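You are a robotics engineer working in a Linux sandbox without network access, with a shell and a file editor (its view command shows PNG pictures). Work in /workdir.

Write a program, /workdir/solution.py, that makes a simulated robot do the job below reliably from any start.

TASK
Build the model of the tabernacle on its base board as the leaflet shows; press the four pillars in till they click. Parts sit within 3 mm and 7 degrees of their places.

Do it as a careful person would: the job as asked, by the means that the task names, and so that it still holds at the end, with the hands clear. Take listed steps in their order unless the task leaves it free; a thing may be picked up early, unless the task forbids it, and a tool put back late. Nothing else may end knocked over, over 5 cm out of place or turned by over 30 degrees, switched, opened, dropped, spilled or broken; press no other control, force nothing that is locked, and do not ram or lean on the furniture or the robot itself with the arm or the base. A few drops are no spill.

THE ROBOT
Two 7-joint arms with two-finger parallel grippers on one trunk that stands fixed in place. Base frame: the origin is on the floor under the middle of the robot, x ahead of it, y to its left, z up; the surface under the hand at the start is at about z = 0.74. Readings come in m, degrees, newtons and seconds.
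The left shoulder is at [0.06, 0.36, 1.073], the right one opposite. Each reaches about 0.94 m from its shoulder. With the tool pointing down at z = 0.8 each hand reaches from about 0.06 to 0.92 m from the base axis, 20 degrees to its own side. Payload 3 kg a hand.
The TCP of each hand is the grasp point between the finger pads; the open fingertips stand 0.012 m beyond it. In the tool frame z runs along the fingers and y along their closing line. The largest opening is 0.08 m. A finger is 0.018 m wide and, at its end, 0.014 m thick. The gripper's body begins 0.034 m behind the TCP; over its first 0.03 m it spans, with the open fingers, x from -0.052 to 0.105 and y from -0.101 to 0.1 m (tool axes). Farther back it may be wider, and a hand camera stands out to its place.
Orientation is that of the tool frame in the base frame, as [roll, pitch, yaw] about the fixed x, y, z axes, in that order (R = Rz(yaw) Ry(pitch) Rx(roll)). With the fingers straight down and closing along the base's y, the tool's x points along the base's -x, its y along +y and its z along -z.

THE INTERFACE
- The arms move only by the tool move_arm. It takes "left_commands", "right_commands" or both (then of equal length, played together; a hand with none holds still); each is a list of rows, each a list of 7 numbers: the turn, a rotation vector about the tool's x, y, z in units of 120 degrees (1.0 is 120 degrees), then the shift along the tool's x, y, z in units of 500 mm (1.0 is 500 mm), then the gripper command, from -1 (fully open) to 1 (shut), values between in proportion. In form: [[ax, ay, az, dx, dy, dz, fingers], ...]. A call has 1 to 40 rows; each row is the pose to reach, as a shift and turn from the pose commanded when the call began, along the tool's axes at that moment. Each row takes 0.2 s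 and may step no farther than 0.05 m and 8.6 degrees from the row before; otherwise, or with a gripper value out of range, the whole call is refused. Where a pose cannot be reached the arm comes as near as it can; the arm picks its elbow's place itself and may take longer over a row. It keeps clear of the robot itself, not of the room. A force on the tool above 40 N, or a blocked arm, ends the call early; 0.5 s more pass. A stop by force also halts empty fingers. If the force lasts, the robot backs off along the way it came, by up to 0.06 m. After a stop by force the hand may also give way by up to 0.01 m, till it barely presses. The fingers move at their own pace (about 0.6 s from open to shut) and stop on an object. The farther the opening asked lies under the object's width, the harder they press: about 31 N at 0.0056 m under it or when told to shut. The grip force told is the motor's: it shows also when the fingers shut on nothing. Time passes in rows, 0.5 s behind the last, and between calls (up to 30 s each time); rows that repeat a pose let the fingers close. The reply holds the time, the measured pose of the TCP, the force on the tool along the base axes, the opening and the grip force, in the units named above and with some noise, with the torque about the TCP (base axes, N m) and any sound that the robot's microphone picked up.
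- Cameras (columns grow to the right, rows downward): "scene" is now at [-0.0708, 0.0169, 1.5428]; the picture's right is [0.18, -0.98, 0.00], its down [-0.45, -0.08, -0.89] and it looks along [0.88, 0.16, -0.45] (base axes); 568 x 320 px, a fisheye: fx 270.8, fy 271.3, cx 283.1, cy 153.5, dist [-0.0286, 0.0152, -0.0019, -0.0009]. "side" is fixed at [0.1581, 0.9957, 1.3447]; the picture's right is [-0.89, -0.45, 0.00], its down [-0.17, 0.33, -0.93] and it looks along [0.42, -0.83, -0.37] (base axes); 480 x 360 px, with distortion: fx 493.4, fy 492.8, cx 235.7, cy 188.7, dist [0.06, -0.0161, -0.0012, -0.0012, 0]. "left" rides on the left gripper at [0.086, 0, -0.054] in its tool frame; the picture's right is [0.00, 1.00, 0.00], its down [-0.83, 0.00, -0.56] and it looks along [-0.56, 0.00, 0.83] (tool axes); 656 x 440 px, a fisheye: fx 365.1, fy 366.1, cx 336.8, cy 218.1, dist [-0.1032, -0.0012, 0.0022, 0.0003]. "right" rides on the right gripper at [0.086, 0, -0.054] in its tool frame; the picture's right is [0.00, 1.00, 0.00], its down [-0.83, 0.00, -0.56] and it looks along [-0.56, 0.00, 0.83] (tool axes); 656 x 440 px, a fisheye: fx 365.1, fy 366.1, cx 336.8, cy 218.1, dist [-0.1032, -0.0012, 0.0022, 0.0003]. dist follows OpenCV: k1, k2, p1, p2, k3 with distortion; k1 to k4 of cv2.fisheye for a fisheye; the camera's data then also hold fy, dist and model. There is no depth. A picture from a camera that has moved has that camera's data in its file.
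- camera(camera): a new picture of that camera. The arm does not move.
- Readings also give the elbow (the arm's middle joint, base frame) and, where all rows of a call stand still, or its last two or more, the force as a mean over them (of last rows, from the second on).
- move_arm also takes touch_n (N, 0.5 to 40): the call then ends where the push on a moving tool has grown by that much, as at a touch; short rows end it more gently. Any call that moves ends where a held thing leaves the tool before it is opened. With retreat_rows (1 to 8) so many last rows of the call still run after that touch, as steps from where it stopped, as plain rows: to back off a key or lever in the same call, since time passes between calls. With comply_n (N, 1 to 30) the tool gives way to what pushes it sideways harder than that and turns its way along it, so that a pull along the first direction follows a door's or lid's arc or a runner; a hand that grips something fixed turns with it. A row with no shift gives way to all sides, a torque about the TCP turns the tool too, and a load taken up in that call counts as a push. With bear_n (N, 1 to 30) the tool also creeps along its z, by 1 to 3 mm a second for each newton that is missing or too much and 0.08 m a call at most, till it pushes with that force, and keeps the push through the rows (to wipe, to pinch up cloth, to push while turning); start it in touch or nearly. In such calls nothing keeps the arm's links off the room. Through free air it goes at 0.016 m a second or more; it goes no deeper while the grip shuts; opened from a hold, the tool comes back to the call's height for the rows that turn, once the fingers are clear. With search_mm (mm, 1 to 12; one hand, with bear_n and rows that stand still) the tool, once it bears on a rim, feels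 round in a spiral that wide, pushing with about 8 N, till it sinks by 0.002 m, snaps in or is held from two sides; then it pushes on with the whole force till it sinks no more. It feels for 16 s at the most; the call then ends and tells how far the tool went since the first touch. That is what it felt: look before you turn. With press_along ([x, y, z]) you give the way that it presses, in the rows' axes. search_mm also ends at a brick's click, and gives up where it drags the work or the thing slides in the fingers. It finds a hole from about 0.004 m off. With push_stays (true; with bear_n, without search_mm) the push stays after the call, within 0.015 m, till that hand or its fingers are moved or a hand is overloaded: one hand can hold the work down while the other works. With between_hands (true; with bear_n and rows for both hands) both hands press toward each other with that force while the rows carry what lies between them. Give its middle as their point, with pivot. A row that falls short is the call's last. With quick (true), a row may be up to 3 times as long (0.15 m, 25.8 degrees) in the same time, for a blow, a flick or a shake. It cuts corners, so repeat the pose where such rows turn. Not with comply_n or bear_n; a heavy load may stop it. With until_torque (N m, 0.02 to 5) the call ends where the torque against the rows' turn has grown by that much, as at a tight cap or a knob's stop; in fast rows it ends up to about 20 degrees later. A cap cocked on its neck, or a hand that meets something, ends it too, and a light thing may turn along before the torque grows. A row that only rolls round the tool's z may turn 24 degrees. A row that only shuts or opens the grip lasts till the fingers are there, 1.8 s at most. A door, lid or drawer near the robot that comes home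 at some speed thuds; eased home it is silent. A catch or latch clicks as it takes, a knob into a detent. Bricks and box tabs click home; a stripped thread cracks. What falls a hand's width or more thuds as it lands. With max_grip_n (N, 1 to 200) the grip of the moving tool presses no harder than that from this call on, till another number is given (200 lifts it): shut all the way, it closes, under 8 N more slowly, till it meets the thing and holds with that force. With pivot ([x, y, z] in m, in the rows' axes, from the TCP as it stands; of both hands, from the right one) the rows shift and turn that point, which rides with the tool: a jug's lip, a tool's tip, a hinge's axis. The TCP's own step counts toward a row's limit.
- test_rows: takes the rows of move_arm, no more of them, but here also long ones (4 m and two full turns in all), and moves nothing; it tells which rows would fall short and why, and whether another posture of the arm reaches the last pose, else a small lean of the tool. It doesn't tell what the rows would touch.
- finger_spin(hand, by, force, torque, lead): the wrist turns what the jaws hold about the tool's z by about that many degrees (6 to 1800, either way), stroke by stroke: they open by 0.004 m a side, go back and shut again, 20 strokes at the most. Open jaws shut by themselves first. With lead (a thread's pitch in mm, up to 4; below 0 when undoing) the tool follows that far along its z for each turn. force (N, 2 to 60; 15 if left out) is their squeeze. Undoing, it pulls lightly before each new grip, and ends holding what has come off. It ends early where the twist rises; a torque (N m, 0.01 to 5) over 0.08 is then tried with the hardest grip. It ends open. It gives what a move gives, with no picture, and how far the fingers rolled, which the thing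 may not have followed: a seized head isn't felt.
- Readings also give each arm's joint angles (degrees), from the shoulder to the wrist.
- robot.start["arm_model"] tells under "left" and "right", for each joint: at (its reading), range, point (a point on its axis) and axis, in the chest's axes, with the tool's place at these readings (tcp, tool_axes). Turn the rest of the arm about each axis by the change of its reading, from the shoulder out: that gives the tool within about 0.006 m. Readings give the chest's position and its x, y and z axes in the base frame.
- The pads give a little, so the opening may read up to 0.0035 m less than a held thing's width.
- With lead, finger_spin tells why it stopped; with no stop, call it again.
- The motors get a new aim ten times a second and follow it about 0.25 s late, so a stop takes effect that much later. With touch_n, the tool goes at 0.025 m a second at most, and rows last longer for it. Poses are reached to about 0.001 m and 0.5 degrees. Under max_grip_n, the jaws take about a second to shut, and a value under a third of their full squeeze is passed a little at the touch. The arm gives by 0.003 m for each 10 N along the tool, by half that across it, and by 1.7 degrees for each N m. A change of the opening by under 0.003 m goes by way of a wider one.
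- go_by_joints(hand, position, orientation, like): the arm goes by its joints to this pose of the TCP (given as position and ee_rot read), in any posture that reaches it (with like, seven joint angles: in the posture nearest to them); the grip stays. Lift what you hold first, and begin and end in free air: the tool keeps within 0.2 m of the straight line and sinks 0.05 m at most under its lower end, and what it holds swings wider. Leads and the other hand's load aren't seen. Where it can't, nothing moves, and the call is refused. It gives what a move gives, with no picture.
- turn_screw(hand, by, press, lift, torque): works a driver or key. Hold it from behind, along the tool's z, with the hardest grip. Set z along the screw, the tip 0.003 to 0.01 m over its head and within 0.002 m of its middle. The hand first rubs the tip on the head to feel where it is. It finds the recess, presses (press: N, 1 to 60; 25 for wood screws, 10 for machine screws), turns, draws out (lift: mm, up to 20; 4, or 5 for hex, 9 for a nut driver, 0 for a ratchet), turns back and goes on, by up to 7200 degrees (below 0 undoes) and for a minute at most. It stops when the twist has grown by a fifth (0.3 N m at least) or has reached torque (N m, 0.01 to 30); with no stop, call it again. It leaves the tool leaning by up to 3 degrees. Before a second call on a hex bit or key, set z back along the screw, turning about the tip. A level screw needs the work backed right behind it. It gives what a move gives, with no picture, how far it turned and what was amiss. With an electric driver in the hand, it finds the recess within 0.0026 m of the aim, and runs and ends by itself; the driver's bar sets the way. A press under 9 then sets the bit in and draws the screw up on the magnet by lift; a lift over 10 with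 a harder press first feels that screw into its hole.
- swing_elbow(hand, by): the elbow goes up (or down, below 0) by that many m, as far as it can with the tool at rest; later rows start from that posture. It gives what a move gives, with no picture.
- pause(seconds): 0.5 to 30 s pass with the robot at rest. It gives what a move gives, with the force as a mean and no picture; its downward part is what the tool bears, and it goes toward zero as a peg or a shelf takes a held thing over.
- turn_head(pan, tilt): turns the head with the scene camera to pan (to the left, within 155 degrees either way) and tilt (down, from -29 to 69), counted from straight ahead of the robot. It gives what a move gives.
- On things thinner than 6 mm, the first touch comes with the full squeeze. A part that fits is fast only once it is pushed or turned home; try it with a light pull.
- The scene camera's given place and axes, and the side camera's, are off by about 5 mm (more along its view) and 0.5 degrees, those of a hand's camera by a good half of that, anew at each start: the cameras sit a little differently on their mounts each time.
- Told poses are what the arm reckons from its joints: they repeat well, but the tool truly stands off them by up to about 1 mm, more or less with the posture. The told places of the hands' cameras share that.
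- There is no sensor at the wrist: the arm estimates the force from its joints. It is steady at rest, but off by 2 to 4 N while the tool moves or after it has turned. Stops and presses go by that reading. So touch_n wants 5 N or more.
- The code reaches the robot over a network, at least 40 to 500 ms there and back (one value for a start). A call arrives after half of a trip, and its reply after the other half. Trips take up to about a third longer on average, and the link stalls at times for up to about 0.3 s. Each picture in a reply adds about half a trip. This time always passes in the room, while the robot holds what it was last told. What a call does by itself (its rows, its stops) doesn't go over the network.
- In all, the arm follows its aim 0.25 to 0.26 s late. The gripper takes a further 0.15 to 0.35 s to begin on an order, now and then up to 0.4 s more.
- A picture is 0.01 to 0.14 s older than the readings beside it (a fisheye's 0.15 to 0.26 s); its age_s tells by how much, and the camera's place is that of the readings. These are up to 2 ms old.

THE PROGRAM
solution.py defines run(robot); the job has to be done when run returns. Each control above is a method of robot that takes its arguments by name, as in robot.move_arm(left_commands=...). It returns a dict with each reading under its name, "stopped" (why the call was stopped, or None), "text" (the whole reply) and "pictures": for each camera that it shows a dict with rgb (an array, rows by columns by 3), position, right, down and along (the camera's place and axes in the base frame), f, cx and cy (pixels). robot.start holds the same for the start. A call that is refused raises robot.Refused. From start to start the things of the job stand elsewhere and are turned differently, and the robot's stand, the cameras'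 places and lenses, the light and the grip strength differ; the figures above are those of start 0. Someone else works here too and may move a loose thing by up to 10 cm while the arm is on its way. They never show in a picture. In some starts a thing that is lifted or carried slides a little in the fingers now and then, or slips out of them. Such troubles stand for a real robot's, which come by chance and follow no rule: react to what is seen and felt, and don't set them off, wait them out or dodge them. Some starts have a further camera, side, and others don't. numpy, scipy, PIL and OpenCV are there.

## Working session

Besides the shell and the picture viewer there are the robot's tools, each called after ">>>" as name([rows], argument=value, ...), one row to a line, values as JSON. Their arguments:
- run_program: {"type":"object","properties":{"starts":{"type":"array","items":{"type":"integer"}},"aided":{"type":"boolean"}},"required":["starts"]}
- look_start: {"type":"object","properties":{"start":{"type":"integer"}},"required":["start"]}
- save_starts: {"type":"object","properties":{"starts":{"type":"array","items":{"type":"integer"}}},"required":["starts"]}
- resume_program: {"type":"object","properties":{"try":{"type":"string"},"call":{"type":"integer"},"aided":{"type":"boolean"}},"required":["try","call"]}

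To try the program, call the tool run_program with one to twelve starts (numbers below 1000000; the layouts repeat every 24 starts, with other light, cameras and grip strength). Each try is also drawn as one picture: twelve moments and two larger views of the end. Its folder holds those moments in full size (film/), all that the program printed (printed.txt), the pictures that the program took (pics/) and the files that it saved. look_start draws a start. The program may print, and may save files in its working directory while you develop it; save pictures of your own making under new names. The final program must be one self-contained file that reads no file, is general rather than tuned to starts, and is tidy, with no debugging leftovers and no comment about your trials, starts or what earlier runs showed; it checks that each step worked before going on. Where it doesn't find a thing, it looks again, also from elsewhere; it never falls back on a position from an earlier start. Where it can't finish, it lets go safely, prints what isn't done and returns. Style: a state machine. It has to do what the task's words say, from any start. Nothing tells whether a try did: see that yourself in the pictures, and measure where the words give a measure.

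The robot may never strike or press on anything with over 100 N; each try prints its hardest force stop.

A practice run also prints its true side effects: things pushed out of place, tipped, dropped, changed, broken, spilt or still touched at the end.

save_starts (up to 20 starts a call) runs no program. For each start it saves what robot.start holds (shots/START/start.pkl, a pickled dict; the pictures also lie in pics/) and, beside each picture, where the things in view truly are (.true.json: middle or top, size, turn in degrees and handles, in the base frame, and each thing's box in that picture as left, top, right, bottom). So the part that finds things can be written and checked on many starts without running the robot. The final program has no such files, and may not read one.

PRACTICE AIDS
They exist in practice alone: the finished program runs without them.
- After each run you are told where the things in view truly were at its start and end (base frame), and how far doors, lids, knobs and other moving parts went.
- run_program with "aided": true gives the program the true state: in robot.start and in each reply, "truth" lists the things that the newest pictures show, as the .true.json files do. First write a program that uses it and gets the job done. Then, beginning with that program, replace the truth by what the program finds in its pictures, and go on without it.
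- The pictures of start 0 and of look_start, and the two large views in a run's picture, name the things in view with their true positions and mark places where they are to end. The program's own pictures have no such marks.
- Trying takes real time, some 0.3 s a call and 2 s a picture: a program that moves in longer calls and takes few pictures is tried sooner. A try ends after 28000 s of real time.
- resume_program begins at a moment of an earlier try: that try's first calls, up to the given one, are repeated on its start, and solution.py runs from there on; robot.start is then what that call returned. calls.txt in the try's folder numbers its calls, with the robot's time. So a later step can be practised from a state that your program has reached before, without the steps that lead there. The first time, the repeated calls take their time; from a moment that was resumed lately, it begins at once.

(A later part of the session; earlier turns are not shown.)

>>> run_program(starts=[152,153,154,155,156,157,158,159,160,161,162,163])

```text
start 152: the program ran to its end; ended at 1260 s after 938 calls; force stops 0; side effects: none; picture: runs/042_start152/film.png
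truly, at the start (base frame, m): model base board middle [0.755, -0.158, 0.755], turned -90.0 degrees; model ark middle [0.618, -0.196, 0.752], turned 2.0 degrees; winged ark lid middle [0.89, -0.457, 0.753], turned -1.0 degrees; incense altar middle [0.625, -0.093, 0.757], turned 14.0 degrees; showbread table middle [0.833, -0.457, 0.756], turned -179.0 degrees; seven-branched lampstand middle [0.568, -0.406, 0.764], turned -84.0 degrees; laver foot middle [0.645, -0.137, 0.753], turned 84.0 degrees; laver basin middle [0.771, -0.398, 0.749], turned 54.0 degrees; bronze altar middle [0.665, -0.515, 0.757], turned 31.0 degrees; fire grate middle [0.779, -0.475, 0.754], turned 116.0 degrees; end wall panel middle [0.661, 0.108, 0.783], turned -94.0 degrees; short wall panel middle [0.591, 0.113, 0.783], turned -94.0 degrees; short wall panel middle [0.696, 0.106, 0.783], turned -94.0 degrees; long wall panel middle [0.626, 0.11, 0.783], turned -94.0 degrees; long wall panel middle [0.73, 0.103, 0.783], turned -94.0 degrees; purple veil panel middle [0.765, 0.101, 0.78], turned -94.0 degrees
truly, at the end (base frame, m): model base board middle [0.715, -0.158, 0.755], turned -89.0 degrees; model ark middle [0.714, -0.033, 0.767], turned 91.0 degrees; winged ark lid middle [0.714, -0.033, 0.786], turned 90.0 degrees; incense altar middle [0.714, -0.106, 0.772], turned 1.0 degrees; showbread table middle [0.735, -0.162, 0.771], turned -89.0 degrees; seven-branched lampstand middle [0.695, -0.162, 0.779], turned -89.0 degrees; laver foot middle [0.716, -0.255, 0.768], turned 54.0 degrees; laver basin middle [0.716, -0.255, 0.784], turned 32.0 degrees; bronze altar middle [0.716, -0.307, 0.772], turned 1.0 degrees; fire grate middle [0.717, -0.307, 0.792], turned 91.0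 degrees; end wall panel middle [0.713, 0.006, 0.798], turned -179.0 degrees; short wall panel middle [0.76, -0.032, 0.798], turned -89.0 degrees; short wall panel middle [0.667, -0.033, 0.798], turned -90.0 degrees; long wall panel middle [0.761, -0.146, 0.798], turned -89.0 degrees; long wall panel middle [0.669, -0.147, 0.798], turned -89.0 degrees; purple veil panel middle [0.714, -0.076, 0.81], turned -179.0 degrees
[363] the laver basin is not where it was
calls 938 sim 1260 s real 1791 s open seats 0

start 153: the program ran to its end; ended at 1313 s after 932 calls; force stops 0; side effects: none; picture: runs/042_start153/film.png
truly, at the start (base frame, m): model base board middle [0.755, -0.158, 0.755], turned -90.0 degrees; model ark middle [0.607, -0.094, 0.752], turned 133.0 degrees; winged ark lid middle [0.766, -0.406, 0.753], turned 40.0 degrees; incense altar middle [0.621, -0.153, 0.757], turned 145.0 degrees; showbread table middle [0.604, -0.027, 0.756], turned 52.0 degrees; seven-branched lampstand middle [0.714, -0.443, 0.764], turned -43.0 degrees; laver foot middle [0.57, 0.102, 0.753], turned 154.0 degrees; laver basin middle [0.743, -0.519, 0.749], turned -151.0 degrees; bronze altar middle [0.668, -0.528, 0.757], turned -75.0 degrees; fire grate middle [0.849, -0.526, 0.754], turned 15.0 degrees; end wall panel middle [0.765, 0.113, 0.783], turned -90.0 degrees; short wall panel middle [0.695, 0.112, 0.783], turned -90.0 degrees; short wall panel middle [0.8, 0.113, 0.783], turned -90.0 degrees; long wall panel middle [0.73, 0.113, 0.783], turned -90.0 degrees; long wall panel middle [0.835, 0.114, 0.783], turned -90.0 degrees; purple veil panel middle [0.87, 0.114, 0.78], turned -90.0 degrees
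truly, at the end (base frame, m): model base board middle [0.713, -0.157, 0.755], turned -90.0 degrees; model ark middle [0.713, -0.032, 0.767], turned 90.0 degrees; winged ark lid middle [0.713, -0.032, 0.786], turned 90.0 degrees; incense altar middle [0.713, -0.106, 0.772], turned -180.0 degrees; showbread table middle [0.733, -0.161, 0.771], turned 90.0 degrees; seven-branched lampstand middle [0.693, -0.161, 0.779], turned -90.0 degrees; laver foot middle [0.714, -0.254, 0.768], turned 127.0 degrees; laver basin middle [0.714, -0.254, 0.784], turned -135.0 degrees; bronze altar middle [0.714, -0.306, 0.772], turned -90.0 degrees; fire grate middle [0.714, -0.306, 0.792], turned 90.0 degrees; end wall panel middle [0.713, 0.007, 0.798], turned -180.0 degrees; short wall panel middle [0.758, -0.031, 0.798], turned -90.0 degrees; short wall panel middle [0.666, -0.032, 0.798], turned -90.0 degrees; long wall panel middle [0.759, -0.145, 0.798], turned -90.0 degrees; long wall panel middle [0.667, -0.146, 0.798], turned -90.0 degrees; purple veil panel middle [0.712, -0.076, 0.81], turned -180.0 degrees
calls 932 sim 1312 s real 1647 s open seats 0

start 154: the program ran to its end; ended at 1156 s after 866 calls; force stops 0; side effects: none; picture: runs/042_start154/film.png
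truly, at the start (base frame, m): model base board middle [0.732, -0.178, 0.755], turned -91.0 degrees; model ark middle [0.582, -0.102, 0.752], turned 170.0 degrees; winged ark lid middle [0.592, -0.299, 0.753], turned -156.0 degrees; incense altar middle [0.593, 0.143, 0.757], turned 122.0 degrees; showbread table middle [0.773, -0.421, 0.756], turned 47.0 degrees; seven-branched lampstand middle [0.576, -0.247, 0.764], turned -159.0 degrees; laver foot middle [0.568, -0.172, 0.753], turned -56.0 degrees; laver basin middle [0.836, -0.55, 0.749], turned -78.0 degrees; bronze altar middle [0.817, -0.478, 0.757], turned 92.0 degrees; fire grate middle [0.726, -0.529, 0.754], turned -160.0 degrees; end wall panel middle [0.74, 0.117, 0.783], turned -99.0 degrees; short wall panel middle [0.671, 0.128, 0.783], turned -99.0 degrees; short wall panel middle [0.775, 0.111, 0.783], turned -99.0 degrees; long wall panel middle [0.706, 0.122, 0.783], turned -99.0 degrees; long wall panel middle [0.809, 0.105, 0.783], turned -99.0 degrees; purple veil panel middle [0.844, 0.099, 0.78], turned -99.0 degrees
truly, at the end (base frame, m): model base board middle [0.691, -0.179, 0.755], turned -91.0 degrees; model ark middle [0.694, -0.054, 0.767], turned 89.0 degrees; winged ark lid middle [0.695, -0.054, 0.786], turned -91.0 degrees; incense altar middle [0.693, -0.127, 0.772], turned 88.0 degrees; showbread table middle [0.712, -0.184, 0.771], turned -91.0 degrees; seven-branched lampstand middle [0.671, -0.183, 0.779], turned -91.0 degrees; laver foot middle [0.69, -0.276, 0.768], turned -71.0 degrees; laver basin middle [0.69, -0.276, 0.784], turned 88.0 degrees; bronze altar middle [0.688, -0.328, 0.772], turned -1.0 degrees; fire grate middle [0.689, -0.328, 0.792], turned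 -91.0 degrees; end wall panel middle [0.695, -0.016, 0.798], turned 179.0 degrees; short wall panel middle [0.74, -0.055, 0.798], turned -91.0 degrees; short wall panel middle [0.648, -0.053, 0.798], turned -91.0 degrees; long wall panel middle [0.738, -0.168, 0.798], turned -91.0 degrees; long wall panel middle [0.646, -0.167, 0.798], turned -91.0 degrees; purple veil panel middle [0.694, -0.097, 0.81], turned 179.0 degrees
calls 866 sim 1156 s real 1524 s open seats 0

start 155: the program ran to its end; ended at 1329 s after 979 calls; force stops 0; side effects: none; picture: runs/042_start155/film.png
truly, at the start (base frame, m): model base board middle [0.734, -0.116, 0.755], turned -92.0 degrees; model ark middle [0.597, 0.063, 0.752], turned -138.0 degrees; winged ark lid middle [0.702, -0.462, 0.753], turned 64.0 degrees; incense altar middle [0.597, -0.263, 0.757], turned 143.0 degrees; showbread table middle [0.753, -0.371, 0.756], turned 61.0 degrees; seven-branched lampstand middle [0.58, -0.072, 0.764], turned 157.0 degrees; laver foot middle [0.563, 0.207, 0.753], turned -90.0 degrees; laver basin middle [0.878, -0.461, 0.749], turned -15.0 degrees; bronze altar middle [0.801, -0.454, 0.757], turned -65.0 degrees; fire grate middle [0.595, -0.161, 0.754], turned 50.0 degrees; end wall panel middle [0.699, 0.186, 0.783], turned -90.0 degrees; short wall panel middle [0.629, 0.185, 0.783], turned -90.0 degrees; short wall panel middle [0.734, 0.186, 0.783], turned -90.0 degrees; long wall panel middle [0.664, 0.186, 0.783], turned -90.0 degrees; long wall panel middle [0.769, 0.186, 0.783], turned -90.0 degrees; purple veil panel middle [0.804, 0.186, 0.78], turned -90.0 degrees
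truly, at the end (base frame, m): model base board middle [0.693, -0.116, 0.755], turned -92.0 degrees; model ark middle [0.696, 0.009, 0.767], turned -92.0 degrees; winged ark lid middle [0.697, 0.009, 0.786], turned 88.0 degrees; incense altar middle [0.694, -0.064, 0.772], turned 179.0 degrees; showbread table middle [0.713, -0.12, 0.771], turned 88.0 degrees; seven-branched lampstand middle [0.673, -0.12, 0.779], turned 88.0 degrees; laver foot middle [0.69, -0.213, 0.768], turned -151.0 degrees; laver basin middle [0.691, -0.213, 0.784], turned -72.0 degrees; bronze altar middle [0.689, -0.265, 0.772], turned -2.0 degrees; fire grate middle [0.689, -0.264, 0.792], turned -2.0 degrees; end wall panel middle [0.697, 0.048, 0.798], turned 178.0 degrees; short wall panel middle [0.65, 0.011, 0.798], turned -91.0 degrees; short wall panel middle [0.742, 0.008, 0.798], turned -92.0 degrees; long wall panel middle [0.739, -0.105, 0.798], turned -91.0 degrees; long wall panel middle [0.647, -0.103, 0.798], turned -92.0 degrees; purple veil panel middle [0.694, -0.034, 0.81], turned 178.0 degrees
[472] the ark lid is not where it was
calls 979 sim 1328 s real 1688 s open seats 0

start 156: the program ran to its end; ended at 1195 s after 856 calls; force stops 0; side effects: none; picture: runs/042_start156/film.png
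truly, at the start (base frame, m): model base board middle [0.744, -0.128, 0.755], turned -85.0 degrees; model ark middle [0.568, 0.087, 0.752], turned -70.0 degrees; winged ark lid middle [0.766, -0.421, 0.753], turned 134.0 degrees; incense altar middle [0.559, -0.097, 0.757], turned 55.0 degrees; showbread table middle [0.545, -0.029, 0.756], turned 8.0 degrees; seven-branched lampstand middle [0.835, -0.405, 0.764], turned 169.0 degrees; laver foot middle [0.584, 0.222, 0.753], turned 20.0 degrees; laver basin middle [0.815, -0.473, 0.749], turned 166.0 degrees; bronze altar middle [0.587, -0.203, 0.757], turned 141.0 degrees; fire grate middle [0.619, -0.401, 0.754], turned 71.0 degrees; end wall panel middle [0.719, 0.142, 0.783], turned -84.0 degrees; short wall panel middle [0.649, 0.135, 0.783], turned -84.0 degrees; short wall panel middle [0.754, 0.146, 0.783], turned -84.0 degrees; long wall panel middle [0.684, 0.139, 0.783], turned -84.0 degrees; long wall panel middle [0.789, 0.15, 0.783], turned -84.0 degrees; purple veil panel middle [0.823, 0.153, 0.78], turned -84.0 degrees
truly, at the end (base frame, m): model base board middle [0.701, -0.129, 0.755], turned -85.0 degrees; model ark middle [0.69, -0.003, 0.767], turned -85.0 degrees; winged ark lid middle [0.69, -0.004, 0.786], turned 95.0 degrees; incense altar middle [0.696, -0.077, 0.772], turned 95.0 degrees; showbread table middle [0.721, -0.131, 0.771], turned -85.0 degrees; seven-branched lampstand middle [0.682, -0.135, 0.779], turned -85.0 degrees; laver foot middle [0.71, -0.225, 0.768], turned 27.0 degrees; laver basin middle [0.711, -0.225, 0.784], turned -171.0 degrees; bronze altar middle [0.715, -0.277, 0.772], turned 95.0 degrees; fire grate middle [0.715, -0.276, 0.792], turned 95.0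 degrees; end wall panel middle [0.686, 0.035, 0.798], turned -174.0 degrees; short wall panel middle [0.644, -0.007, 0.798], turned -84.0 degrees; short wall panel middle [0.736, 0.001, 0.798], turned -85.0 degrees; long wall panel middle [0.746, -0.112, 0.798], turned -85.0 degrees; long wall panel middle [0.655, -0.121, 0.798], turned -85.0 degrees; purple veil panel middle [0.694, -0.047, 0.81], turned -175.0 degrees
[727] the red screen does not stand as it was seen
calls 856 sim 1195 s real 1510 s open seats 0

start 157: the program ran to its end; ended at 1724 s after 945 calls; force stops 0; side effects: none; picture: runs/042_start157/film.png
truly, at the start (base frame, m): model base board middle [0.753, -0.152, 0.755], turned -93.0 degrees; model ark middle [0.622, -0.179, 0.752], turned 9.0 degrees; winged ark lid middle [0.574, -0.173, 0.753], turned 37.0 degrees; incense altar middle [0.618, -0.094, 0.757], turned 118.0 degrees; showbread table middle [0.671, -0.54, 0.756], turned 165.0 degrees; seven-branched lampstand middle [0.691, -0.37, 0.764], turned -178.0 degrees; laver foot middle [0.585, -0.055, 0.753], turned 47.0 degrees; laver basin middle [0.785, -0.409, 0.749], turned 147.0 degrees; bronze altar middle [0.567, -0.262, 0.757], turned 132.0 degrees; fire grate middle [0.884, -0.45, 0.754], turned -90.0 degrees; end wall panel middle [0.715, 0.129, 0.783], turned -81.0 degrees; short wall panel middle [0.646, 0.117, 0.783], turned -81.0 degrees; short wall panel middle [0.749, 0.134, 0.783], turned -81.0 degrees; long wall panel middle [0.68, 0.123, 0.783], turned -81.0 degrees; long wall panel middle [0.784, 0.14, 0.783], turned -81.0 degrees; purple veil panel middle [0.818, 0.146, 0.78], turned -81.0 degrees
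truly, at the end (base frame, m): model base board middle [0.713, -0.152, 0.755], turned -93.0 degrees; model ark middle [0.719, -0.027, 0.767], turned 87.0 degrees; winged ark lid middle [0.719, -0.027, 0.786], turned 87.0 degrees; incense altar middle [0.715, -0.1, 0.772], turned 88.0 degrees; showbread table middle [0.733, -0.157, 0.771], turned -93.0 degrees; seven-branched lampstand middle [0.693, -0.155, 0.779], turned -93.0 degrees; laver foot middle [0.709, -0.249, 0.768], turned 33.0 degrees; laver basin middle [0.709, -0.248, 0.784], turned 163.0 degrees; bronze altar middle [0.706, -0.301, 0.772], turned 87.0 degrees; fire grate middle [0.707, -0.3, 0.792], turned -93.0 degrees; end wall panel middle [0.72, 0.012, 0.798], turned -2.0 degrees; short wall panel middle [0.764, -0.028, 0.798], turned -93.0 degrees; short wall panel middle [0.673, -0.025, 0.798], turned -93.0 degrees; long wall panel middle [0.759, -0.142, 0.798], turned -93.0 degrees; long wall panel middle [0.667, -0.138, 0.798], turned -93.0 degrees; purple veil panel middle [0.716, -0.071, 0.81], turned 178.0 degrees
[826] the red screen does not stand as it was seen
calls 945 sim 1723 s real 1991 s open seats 0

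start 158: the program ran to its end; ended at 1389 s after 931 calls; force stops 0; side effects: none; picture: runs/042_start158/film.png
truly, at the start (base frame, m): model base board middle [0.756, -0.161, 0.755], turned -90.0 degrees; model ark middle [0.596, 0.055, 0.752], turned 78.0 degrees; winged ark lid middle [0.689, -0.389, 0.753], turned 162.0 degrees; incense altar middle [0.615, -0.276, 0.757], turned -86.0 degrees; showbread table middle [0.549, -0.28, 0.756], turned 139.0 degrees; seven-branched lampstand middle [0.747, -0.391, 0.764], turned -42.0 degrees; laver foot middle [0.645, -0.086, 0.753], turned 47.0 degrees; laver basin middle [0.567, -0.464, 0.749], turned -109.0 degrees; bronze altar middle [0.877, -0.499, 0.757], turned -77.0 degrees; fire grate middle [0.568, -0.343, 0.754], turned -80.0 degrees; end wall panel middle [0.757, 0.139, 0.783], turned -94.0 degrees; short wall panel middle [0.688, 0.144, 0.783], turned -94.0 degrees; short wall panel middle [0.792, 0.137, 0.783], turned -94.0 degrees; long wall panel middle [0.723, 0.142, 0.783], turned -94.0 degrees; long wall panel middle [0.827, 0.134, 0.783], turned -94.0 degrees; purple veil panel middle [0.862, 0.131, 0.78], turned -94.0 degrees
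truly, at the end (base frame, m): model base board middle [0.715, -0.162, 0.755], turned -90.0 degrees; model ark middle [0.715, -0.036, 0.767], turned 90.0 degrees; winged ark lid middle [0.715, -0.037, 0.786], turned -90.0 degrees; incense altar middle [0.715, -0.11, 0.772], turned -90.0 degrees; showbread table middle [0.736, -0.166, 0.771], turned 90.0 degrees; seven-branched lampstand middle [0.696, -0.166, 0.779], turned 90.0 degrees; laver foot middle [0.716, -0.259, 0.768], turned 30.0 degrees; laver basin middle [0.717, -0.259, 0.784], turned -81.0 degrees; bronze altar middle [0.717, -0.311, 0.772], turned -90.0 degrees; fire grate middle [0.717, -0.31, 0.792], turned -90.0 degrees; end wall panel middle [0.715, 0.002, 0.798], turned -180.0 degrees; short wall panel middle [0.76, -0.035, 0.798], turned -90.0 degrees; short wall panel middle [0.668, -0.037, 0.798], turned -90.0 degrees; long wall panel middle [0.761, -0.149, 0.798], turned -90.0 degrees; long wall panel middle [0.669, -0.151, 0.798], turned -90.0 degrees; purple veil panel middle [0.715, -0.08, 0.81], turned -180.0 degrees
calls 931 sim 1389 s real 1802 s open seats 0

start 159: the program ran to its end; ended at 1454 s after 924 calls; force stops 0; side effects: none; picture: runs/042_start159/film.png
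truly, at the start (base frame, m): model base board middle [0.76, -0.167, 0.755], turned -90.0 degrees; model ark middle [0.612, -0.133, 0.752], turned 93.0 degrees; winged ark lid middle [0.564, -0.229, 0.753], turned 142.0 degrees; incense altar middle [0.584, -0.277, 0.757], turned -140.0 degrees; showbread table middle [0.576, -0.35, 0.756], turned 100.0 degrees; seven-branched lampstand middle [0.55, -0.116, 0.764], turned 50.0 degrees; laver foot middle [0.643, 0.001, 0.753], turned 175.0 degrees; laver basin middle [0.632, -0.298, 0.749], turned -100.0 degrees; bronze altar middle [0.597, -0.457, 0.757], turned 104.0 degrees; fire grate middle [0.628, -0.191, 0.754], turned -53.0 degrees; end wall panel middle [0.67, 0.105, 0.783], turned -93.0 degrees; short wall panel middle [0.6, 0.108, 0.783], turned -93.0 degrees; short wall panel middle [0.705, 0.103, 0.783], turned -93.0 degrees; long wall panel middle [0.635, 0.107, 0.783], turned -93.0 degrees; long wall panel middle [0.74, 0.102, 0.783], turned -93.0 degrees; purple veil panel middle [0.775, 0.1, 0.78], turned -93.0 degrees
truly, at the end (base frame, m): model base board middle [0.718, -0.17, 0.755], turned -90.0 degrees; model ark middle [0.718, -0.044, 0.767], turned 90.0 degrees; winged ark lid middle [0.717, -0.045, 0.786], turned 90.0 degrees; incense altar middle [0.718, -0.117, 0.772], turned -90.0 degrees; showbread table middle [0.738, -0.173, 0.771], turned 90.0 degrees; seven-branched lampstand middle [0.698, -0.174, 0.779], turned 90.0 degrees; laver foot middle [0.719, -0.266, 0.768], turned 164.0 degrees; laver basin middle [0.719, -0.266, 0.784], turned -102.0 degrees; bronze altar middle [0.719, -0.318, 0.772], turned 0.0 degrees; fire grate middle [0.72, -0.318, 0.792], turned -180.0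 degrees; end wall panel middle [0.717, -0.006, 0.798], turned -180.0 degrees; short wall panel middle [0.763, -0.044, 0.798], turned -90.0 degrees; short wall panel middle [0.672, -0.044, 0.798], turned -90.0 degrees; long wall panel middle [0.764, -0.158, 0.798], turned -90.0 degrees; long wall panel middle [0.672, -0.158, 0.798], turned -90.0 degrees; purple veil panel middle [0.717, -0.088, 0.81], turned -180.0 degrees
[132] the laver foot left the hand
calls 924 sim 1454 s real 1752 s open seats 0

start 160: the program ran to its end; ended at 1563 s after 971 calls; force stops 0; side effects: none; picture: runs/042_start160/film.png
truly, at the start (base frame, m): model base board middle [0.747, -0.178, 0.755], turned -86.0 degrees; model ark middle [0.595, -0.022, 0.752], turned 149.0 degrees; winged ark lid middle [0.812, -0.477, 0.753], turned 138.0 degrees; incense altar middle [0.577, -0.259, 0.757], turned -32.0 degrees; showbread table middle [0.627, -0.209, 0.756], turned -108.0 degrees; seven-branched lampstand middle [0.594, -0.128, 0.764], turned 129.0 degrees; laver foot middle [0.834, 0.175, 0.753], turned -131.0 degrees; laver basin middle [0.904, -0.476, 0.749], turned 160.0 degrees; bronze altar middle [0.753, -0.489, 0.757], turned -117.0 degrees; fire grate middle [0.555, -0.333, 0.754], turned -115.0 degrees; end wall panel middle [0.636, 0.094, 0.783], turned -90.0 degrees; short wall panel middle [0.566, 0.094, 0.783], turned -90.0 degrees; short wall panel middle [0.671, 0.093, 0.783], turned -90.0 degrees; long wall panel middle [0.601, 0.094, 0.783], turned -90.0 degrees; long wall panel middle [0.706, 0.093, 0.783], turned -90.0 degrees; purple veil panel middle [0.741, 0.093, 0.78], turned -90.0 degrees
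truly, at the end (base frame, m): model base board middle [0.707, -0.179, 0.755], turned -86.0 degrees; model ark middle [0.698, -0.054, 0.767], turned -86.0 degrees; winged ark lid middle [0.698, -0.054, 0.786], turned -86.0 degrees; incense altar middle [0.703, -0.127, 0.772], turned 4.0 degrees; showbread table middle [0.727, -0.181, 0.771], turned -86.0 degrees; seven-branched lampstand middle [0.687, -0.184, 0.779], turned 94.0 degrees; laver foot middle [0.714, -0.276, 0.768], turned -80.0 degrees; laver basin middle [0.714, -0.275, 0.784], turned 89.0 degrees; bronze altar middle [0.717, -0.327, 0.772], turned -86.0 degrees; fire grate middle [0.718, -0.327, 0.792], turned -86.0 degrees; end wall panel middle [0.695, -0.015, 0.798], turned -176.0 degrees; short wall panel middle [0.744, -0.05, 0.798], turned -86.0 degrees; short wall panel middle [0.652, -0.057, 0.798], turned -86.0 degrees; long wall panel middle [0.751, -0.163, 0.798], turned -86.0 degrees; long wall panel middle [0.66, -0.17, 0.798], turned -86.0 degrees; purple veil panel middle [0.701, -0.097, 0.81], turned -177.0 degrees
calls 971 sim 1563 s real 1814 s open seats 0

start 161: the program ran to its end; ended at 1197 s after 857 calls; force stops 0; side effects: none; picture: runs/042_start161/film.png
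truly, at the start (base frame, m): model base board middle [0.725, -0.156, 0.755], turned -87.0 degrees; model ark middle [0.594, -0.044, 0.752], turned 2.0 degrees; winged ark lid middle [0.812, -0.4, 0.753], turned -85.0 degrees; incense altar middle [0.569, -0.323, 0.757], turned 93.0 degrees; showbread table middle [0.792, -0.512, 0.756], turned 143.0 degrees; seven-branched lampstand middle [0.57, -0.514, 0.764], turned -163.0 degrees; laver foot middle [0.586, 0.011, 0.753], turned 113.0 degrees; laver basin middle [0.757, -0.415, 0.749], turned -25.0 degrees; bronze altar middle [0.598, -0.213, 0.757], turned -8.0 degrees; fire grate middle [0.693, -0.454, 0.754], turned 16.0 degrees; end wall panel middle [0.763, 0.133, 0.783], turned -87.0 degrees; short wall panel middle [0.693, 0.129, 0.783], turned -87.0 degrees; short wall panel middle [0.798, 0.135, 0.783], turned -87.0 degrees; long wall panel middle [0.728, 0.131, 0.783], turned -87.0 degrees; long wall panel middle [0.833, 0.136, 0.783], turned -87.0 degrees; purple veil panel middle [0.868, 0.138, 0.78], turned -87.0 degrees
truly, at the end (base frame, m): model base board middle [0.683, -0.157, 0.755], turned -86.0 degrees; model ark middle [0.674, -0.032, 0.767], turned -86.0 degrees; winged ark lid middle [0.674, -0.032, 0.786], turned -86.0 degrees; incense altar middle [0.679, -0.105, 0.772], turned -176.0 degrees; showbread table middle [0.703, -0.159, 0.771], turned -86.0 degrees; seven-branched lampstand middle [0.663, -0.163, 0.779], turned -86.0 degrees; laver foot middle [0.69, -0.254, 0.768], turned 87.0 degrees; laver basin middle [0.69, -0.254, 0.784], turned -3.0 degrees; bronze altar middle [0.694, -0.305, 0.772], turned 4.0 degrees; fire grate middle [0.694, -0.305, 0.792], turned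 4.0 degrees; end wall panel middle [0.671, 0.007, 0.798], turned -176.0 degrees; short wall panel middle [0.628, -0.035, 0.798], turned -86.0 degrees; short wall panel middle [0.719, -0.028, 0.798], turned -86.0 degrees; long wall panel middle [0.728, -0.141, 0.798], turned -86.0 degrees; long wall panel middle [0.636, -0.149, 0.798], turned -86.0 degrees; purple veil panel middle [0.676, -0.075, 0.81], turned -176.0 degrees
calls 857 sim 1197 s real 1549 s open seats 0

start 162: the program ran to its end; ended at 1396 s after 942 calls; force stops 0; side effects: none; picture: runs/042_start162/film.png
truly, at the start (base frame, m): model base board middle [0.744, -0.148, 0.755], turned -90.0 degrees; model ark middle [0.597, -0.081, 0.752], turned -48.0 degrees; winged ark lid middle [0.628, -0.529, 0.753], turned -81.0 degrees; incense altar middle [0.603, -0.288, 0.757], turned 179.0 degrees; showbread table middle [0.568, -0.33, 0.756], turned -99.0 degrees; seven-branched lampstand middle [0.76, -0.394, 0.764], turned -92.0 degrees; laver foot middle [0.634, 0.207, 0.753], turned 68.0 degrees; laver basin middle [0.825, -0.44, 0.749], turned -139.0 degrees; bronze altar middle [0.759, -0.536, 0.757], turned 170.0 degrees; fire grate middle [0.77, -0.482, 0.754], turned -167.0 degrees; end wall panel middle [0.633, 0.122, 0.783], turned -87.0 degrees; short wall panel middle [0.563, 0.119, 0.783], turned -87.0 degrees; short wall panel middle [0.668, 0.124, 0.783], turned -87.0 degrees; long wall panel middle [0.598, 0.12, 0.783], turned -87.0 degrees; long wall panel middle [0.703, 0.125, 0.783], turned -87.0 degrees; purple veil panel middle [0.738, 0.127, 0.78], turned -87.0 degrees
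truly, at the end (base frame, m): model base board middle [0.703, -0.149, 0.755], turned -90.0 degrees; model ark middle [0.703, -0.024, 0.767], turned -90.0 degrees; winged ark lid middle [0.703, -0.024, 0.786], turned -90.0 degrees; incense altar middle [0.703, -0.098, 0.772], turned -180.0 degrees; showbread table middle [0.723, -0.153, 0.771], turned -89.0 degrees; seven-branched lampstand middle [0.683, -0.153, 0.779], turned -89.0 degrees; laver foot middle [0.704, -0.246, 0.768], turned -26.0 degrees; laver basin middle [0.704, -0.246, 0.784], turned -110.0 degrees; bronze altar middle [0.704, -0.298, 0.772], turned -90.0 degrees; fire grate middle [0.704, -0.298, 0.792], turned -180.0 degrees; end wall panel middle [0.703, 0.015, 0.798], turned -180.0 degrees; short wall panel middle [0.749, -0.023, 0.798], turned -90.0 degrees; short wall panel middle [0.657, -0.024, 0.798], turned -90.0 degrees; long wall panel middle [0.749, -0.137, 0.798], turned -90.0 degrees; long wall panel middle [0.657, -0.138, 0.798], turned -90.0 degrees; purple veil panel middle [0.703, -0.067, 0.81], turned -180.0 degrees
calls 942 sim 1396 s real 1877 s open seats 0

start 163: the program ran to its end; ended at 1655 s after 1020 calls; force stops 0; side effects: none; picture: runs/042_start163/film.png
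truly, at the start (base frame, m): model base board middle [0.756, -0.161, 0.755], turned -88.0 degrees; model ark middle [0.572, -0.246, 0.752], turned 92.0 degrees; winged ark lid middle [0.578, -0.366, 0.753], turned -163.0 degrees; incense altar middle [0.633, -0.105, 0.757], turned -39.0 degrees; showbread table middle [0.618, -0.059, 0.756], turned 57.0 degrees; seven-branched lampstand middle [0.813, -0.406, 0.764], turned 13.0 degrees; laver foot middle [0.861, 0.121, 0.753], turned 79.0 degrees; laver basin middle [0.772, -0.469, 0.749], turned 179.0 degrees; bronze altar middle [0.916, -0.474, 0.757], turned 36.0 degrees; fire grate middle [0.588, -0.552, 0.754], turned -3.0 degrees; end wall panel middle [0.655, 0.13, 0.783], turned -83.0 degrees; short wall panel middle [0.586, 0.122, 0.783], turned -83.0 degrees; short wall panel middle [0.69, 0.135, 0.783], turned -83.0 degrees; long wall panel middle [0.62, 0.126, 0.783], turned -83.0 degrees; long wall panel middle [0.724, 0.139, 0.783], turned -83.0 degrees; purple veil panel middle [0.759, 0.143, 0.78], turned -83.0 degrees
truly, at the end (base frame, m): model base board middle [0.715, -0.161, 0.755], turned -88.0 degrees; model ark middle [0.71, -0.035, 0.767], turned 92.0 degrees; winged ark lid middle [0.711, -0.036, 0.786], turned -88.0 degrees; incense altar middle [0.713, -0.109, 0.772], turned 2.0 degrees; showbread table middle [0.735, -0.164, 0.771], turned 92.0 degrees; seven-branched lampstand middle [0.695, -0.166, 0.779], turned 92.0 degrees; laver foot middle [0.718, -0.258, 0.768], turned 62.0 degrees; laver basin middle [0.719, -0.258, 0.784], turned -149.0 degrees; bronze altar middle [0.72, -0.309, 0.772], turned 2.0 degrees; fire grate middle [0.721, -0.309, 0.792], turned 92.0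 degrees; end wall panel middle [0.708, 0.003, 0.798], turned -178.0 degrees; short wall panel middle [0.664, -0.037, 0.798], turned -88.0 degrees; short wall panel middle [0.756, -0.034, 0.798], turned -88.0 degrees; long wall panel middle [0.76, -0.147, 0.798], turned -88.0 degrees; long wall panel middle [0.668, -0.15, 0.798], turned -88.0 degrees; purple veil panel middle [0.712, -0.079, 0.81], turned -178.0 degrees
calls 1020 sim 1655 s real 2145 s open seats 0
```

```bash
cd /workdir; ls runs/042_start152 runs/042_start152/film | head -40; export OMP_NUM_THREADS=1 OPENBLAS_NUM_THREADS=1; cat > dev/ends.py <<'E'
# montage of the last inspect pictures of a batch
import sys,glob,cv2,numpy as np,os,re
ims=[]
for r in sorted(glob.glob('runs/%s_*'%sys.argv[1])):
    P=sorted(glob.glob(r+'/pics/*right.png'),key=lambda p:int(re.findall(r'\d+',os.path.basename(p))[0]))
    im=cv2.imread(P[-2])[90:370,100:580]; im=np.clip(im*1.25,0,255).astype(np.uint8); cv2.putText(im,r[9:],(5,18),0,0.6,(0,255,255),2); ims.append(im)
while len(ims)%3: ims.append(0*ims[0])
cv2.imwrite('v/m.png',np.vstack([np.hstack(ims[k:k+3]) for k in range(0,len(ims),3)]))
E
python3 dev/ends.py 042; for r in runs/042_*; do echo $r snaps $(grep -c "snap" $r/log.txt) pops $(grep -c "pop" $r/log.txt) thuds $(grep -c "thud" $r/log.txt) secure $(grep -c "^SECURE" $r/log.txt) drag $(grep -c "^DRAG" $r/log.txt) inserts $(grep -c "^INSERT" $r/log.txt); done
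```

```text
runs/042_start152:
calls.txt
dump.pkl
film
film.png
log.txt
pics
printed.txt
solution.py

runs/042_start152/film:
00_0s.png
01_38s.png
02_85s.png
03_162s.png
04_224s.png
05_314s.png
06_432s.png
07_592s.png
08_811s.png
09_947s.png
10_1107s.png
11_1260s.png
runs/042_start152 snaps 4 pops 0 thuds 0 secure 0 drag 0 inserts 22
runs/042_start153 snaps 4 pops 0 thuds 0 secure 0 drag 0 inserts 26
runs/042_start154 snaps 4 pops 0 thuds 0 secure 0 drag 0 inserts 20
runs/042_start155 snaps 4 pops 0 thuds 0 secure 0 drag 0 inserts 27
runs/042_start156 snaps 4 pops 0 thuds 0 secure 0 drag 0 inserts 20
runs/042_start157 snaps 4 pops 0 thuds 0 secure 0 drag 0 inserts 27
runs/042_start158 snaps 4 pops 0 thuds 0 secure 0 drag 0 inserts 23
runs/042_start159 snaps 4 pops 0 thuds 0 secure 0 drag 0 inserts 25
runs/042_start160 snaps 4 pops 0 thuds 0 secure 0 drag 0 inserts 26
runs/042_start161 snaps 4 pops 0 thuds 0 secure 0 drag 0 inserts 22
runs/042_start162 snaps 4 pops 0 thuds 0 secure 0 drag 0 inserts 23
runs/042_start163 snaps 6 pops 1 thuds 0 secure 1 drag 0 inserts 28
```

View /workdir/v/m.png

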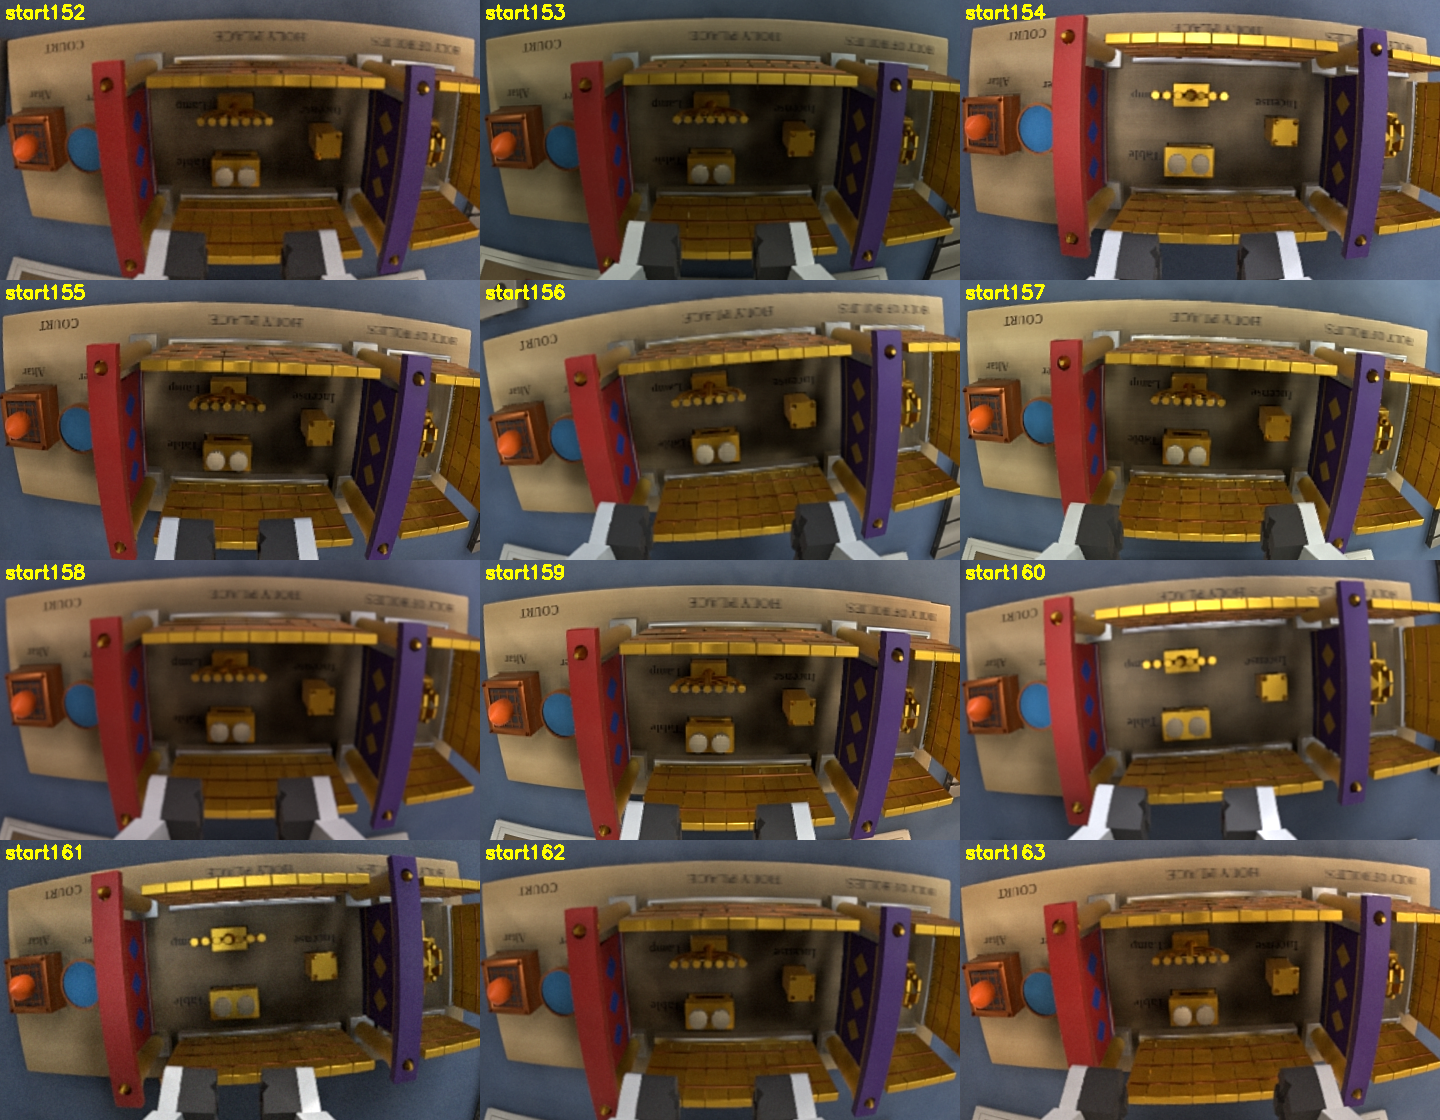

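```bash
cd /workdir; wc -l src/*.py; cat dev/build.py; diff -r src /tmp/src_042 && echo same
```

```text
   293 src/a_geometry.py
   278 src/b_kit.py
   279 src/c_edges.py
   184 src/d_silhouettes.py
   268 src/e_scene.py
   182 src/f_arm.py
   496 src/g_planner.py
   544 src/h_builder.py
  2524 total
# build.py [dev [run call [experiment.py]]]
import os,sys,glob,pickle,base64
src=''.join(open(f).read() for f in sorted(glob.glob('/workdir/src/*.py')))
if len(sys.argv)>1:
    res=None
    if len(sys.argv)>3:
        d=pickle.load(open('/workdir/runs/'+sys.argv[2]+'/dump.pkl','rb'))['ckpt']; c=max(k for k in d if k<=int(sys.argv[3]))
        res=(c,base64.b64encode(pickle.dumps(d[c])).decode()); print('resume at call',c)
    src+='\nRESUME=%r\n'%(res,)+open('/workdir/dev/wrap.py').read()
    if os.environ.get('DROP'): src+='\nDROP=%s\n'%os.environ['DROP']+open('/workdir/dev/drop.py').read()
    if len(sys.argv)>4: src+='\n'+open(sys.argv[4]).read()+'\nBuilder.run=experiment\n'
open('/workdir/solution.py','w').write(src); compile(src,'s','exec')
same
```

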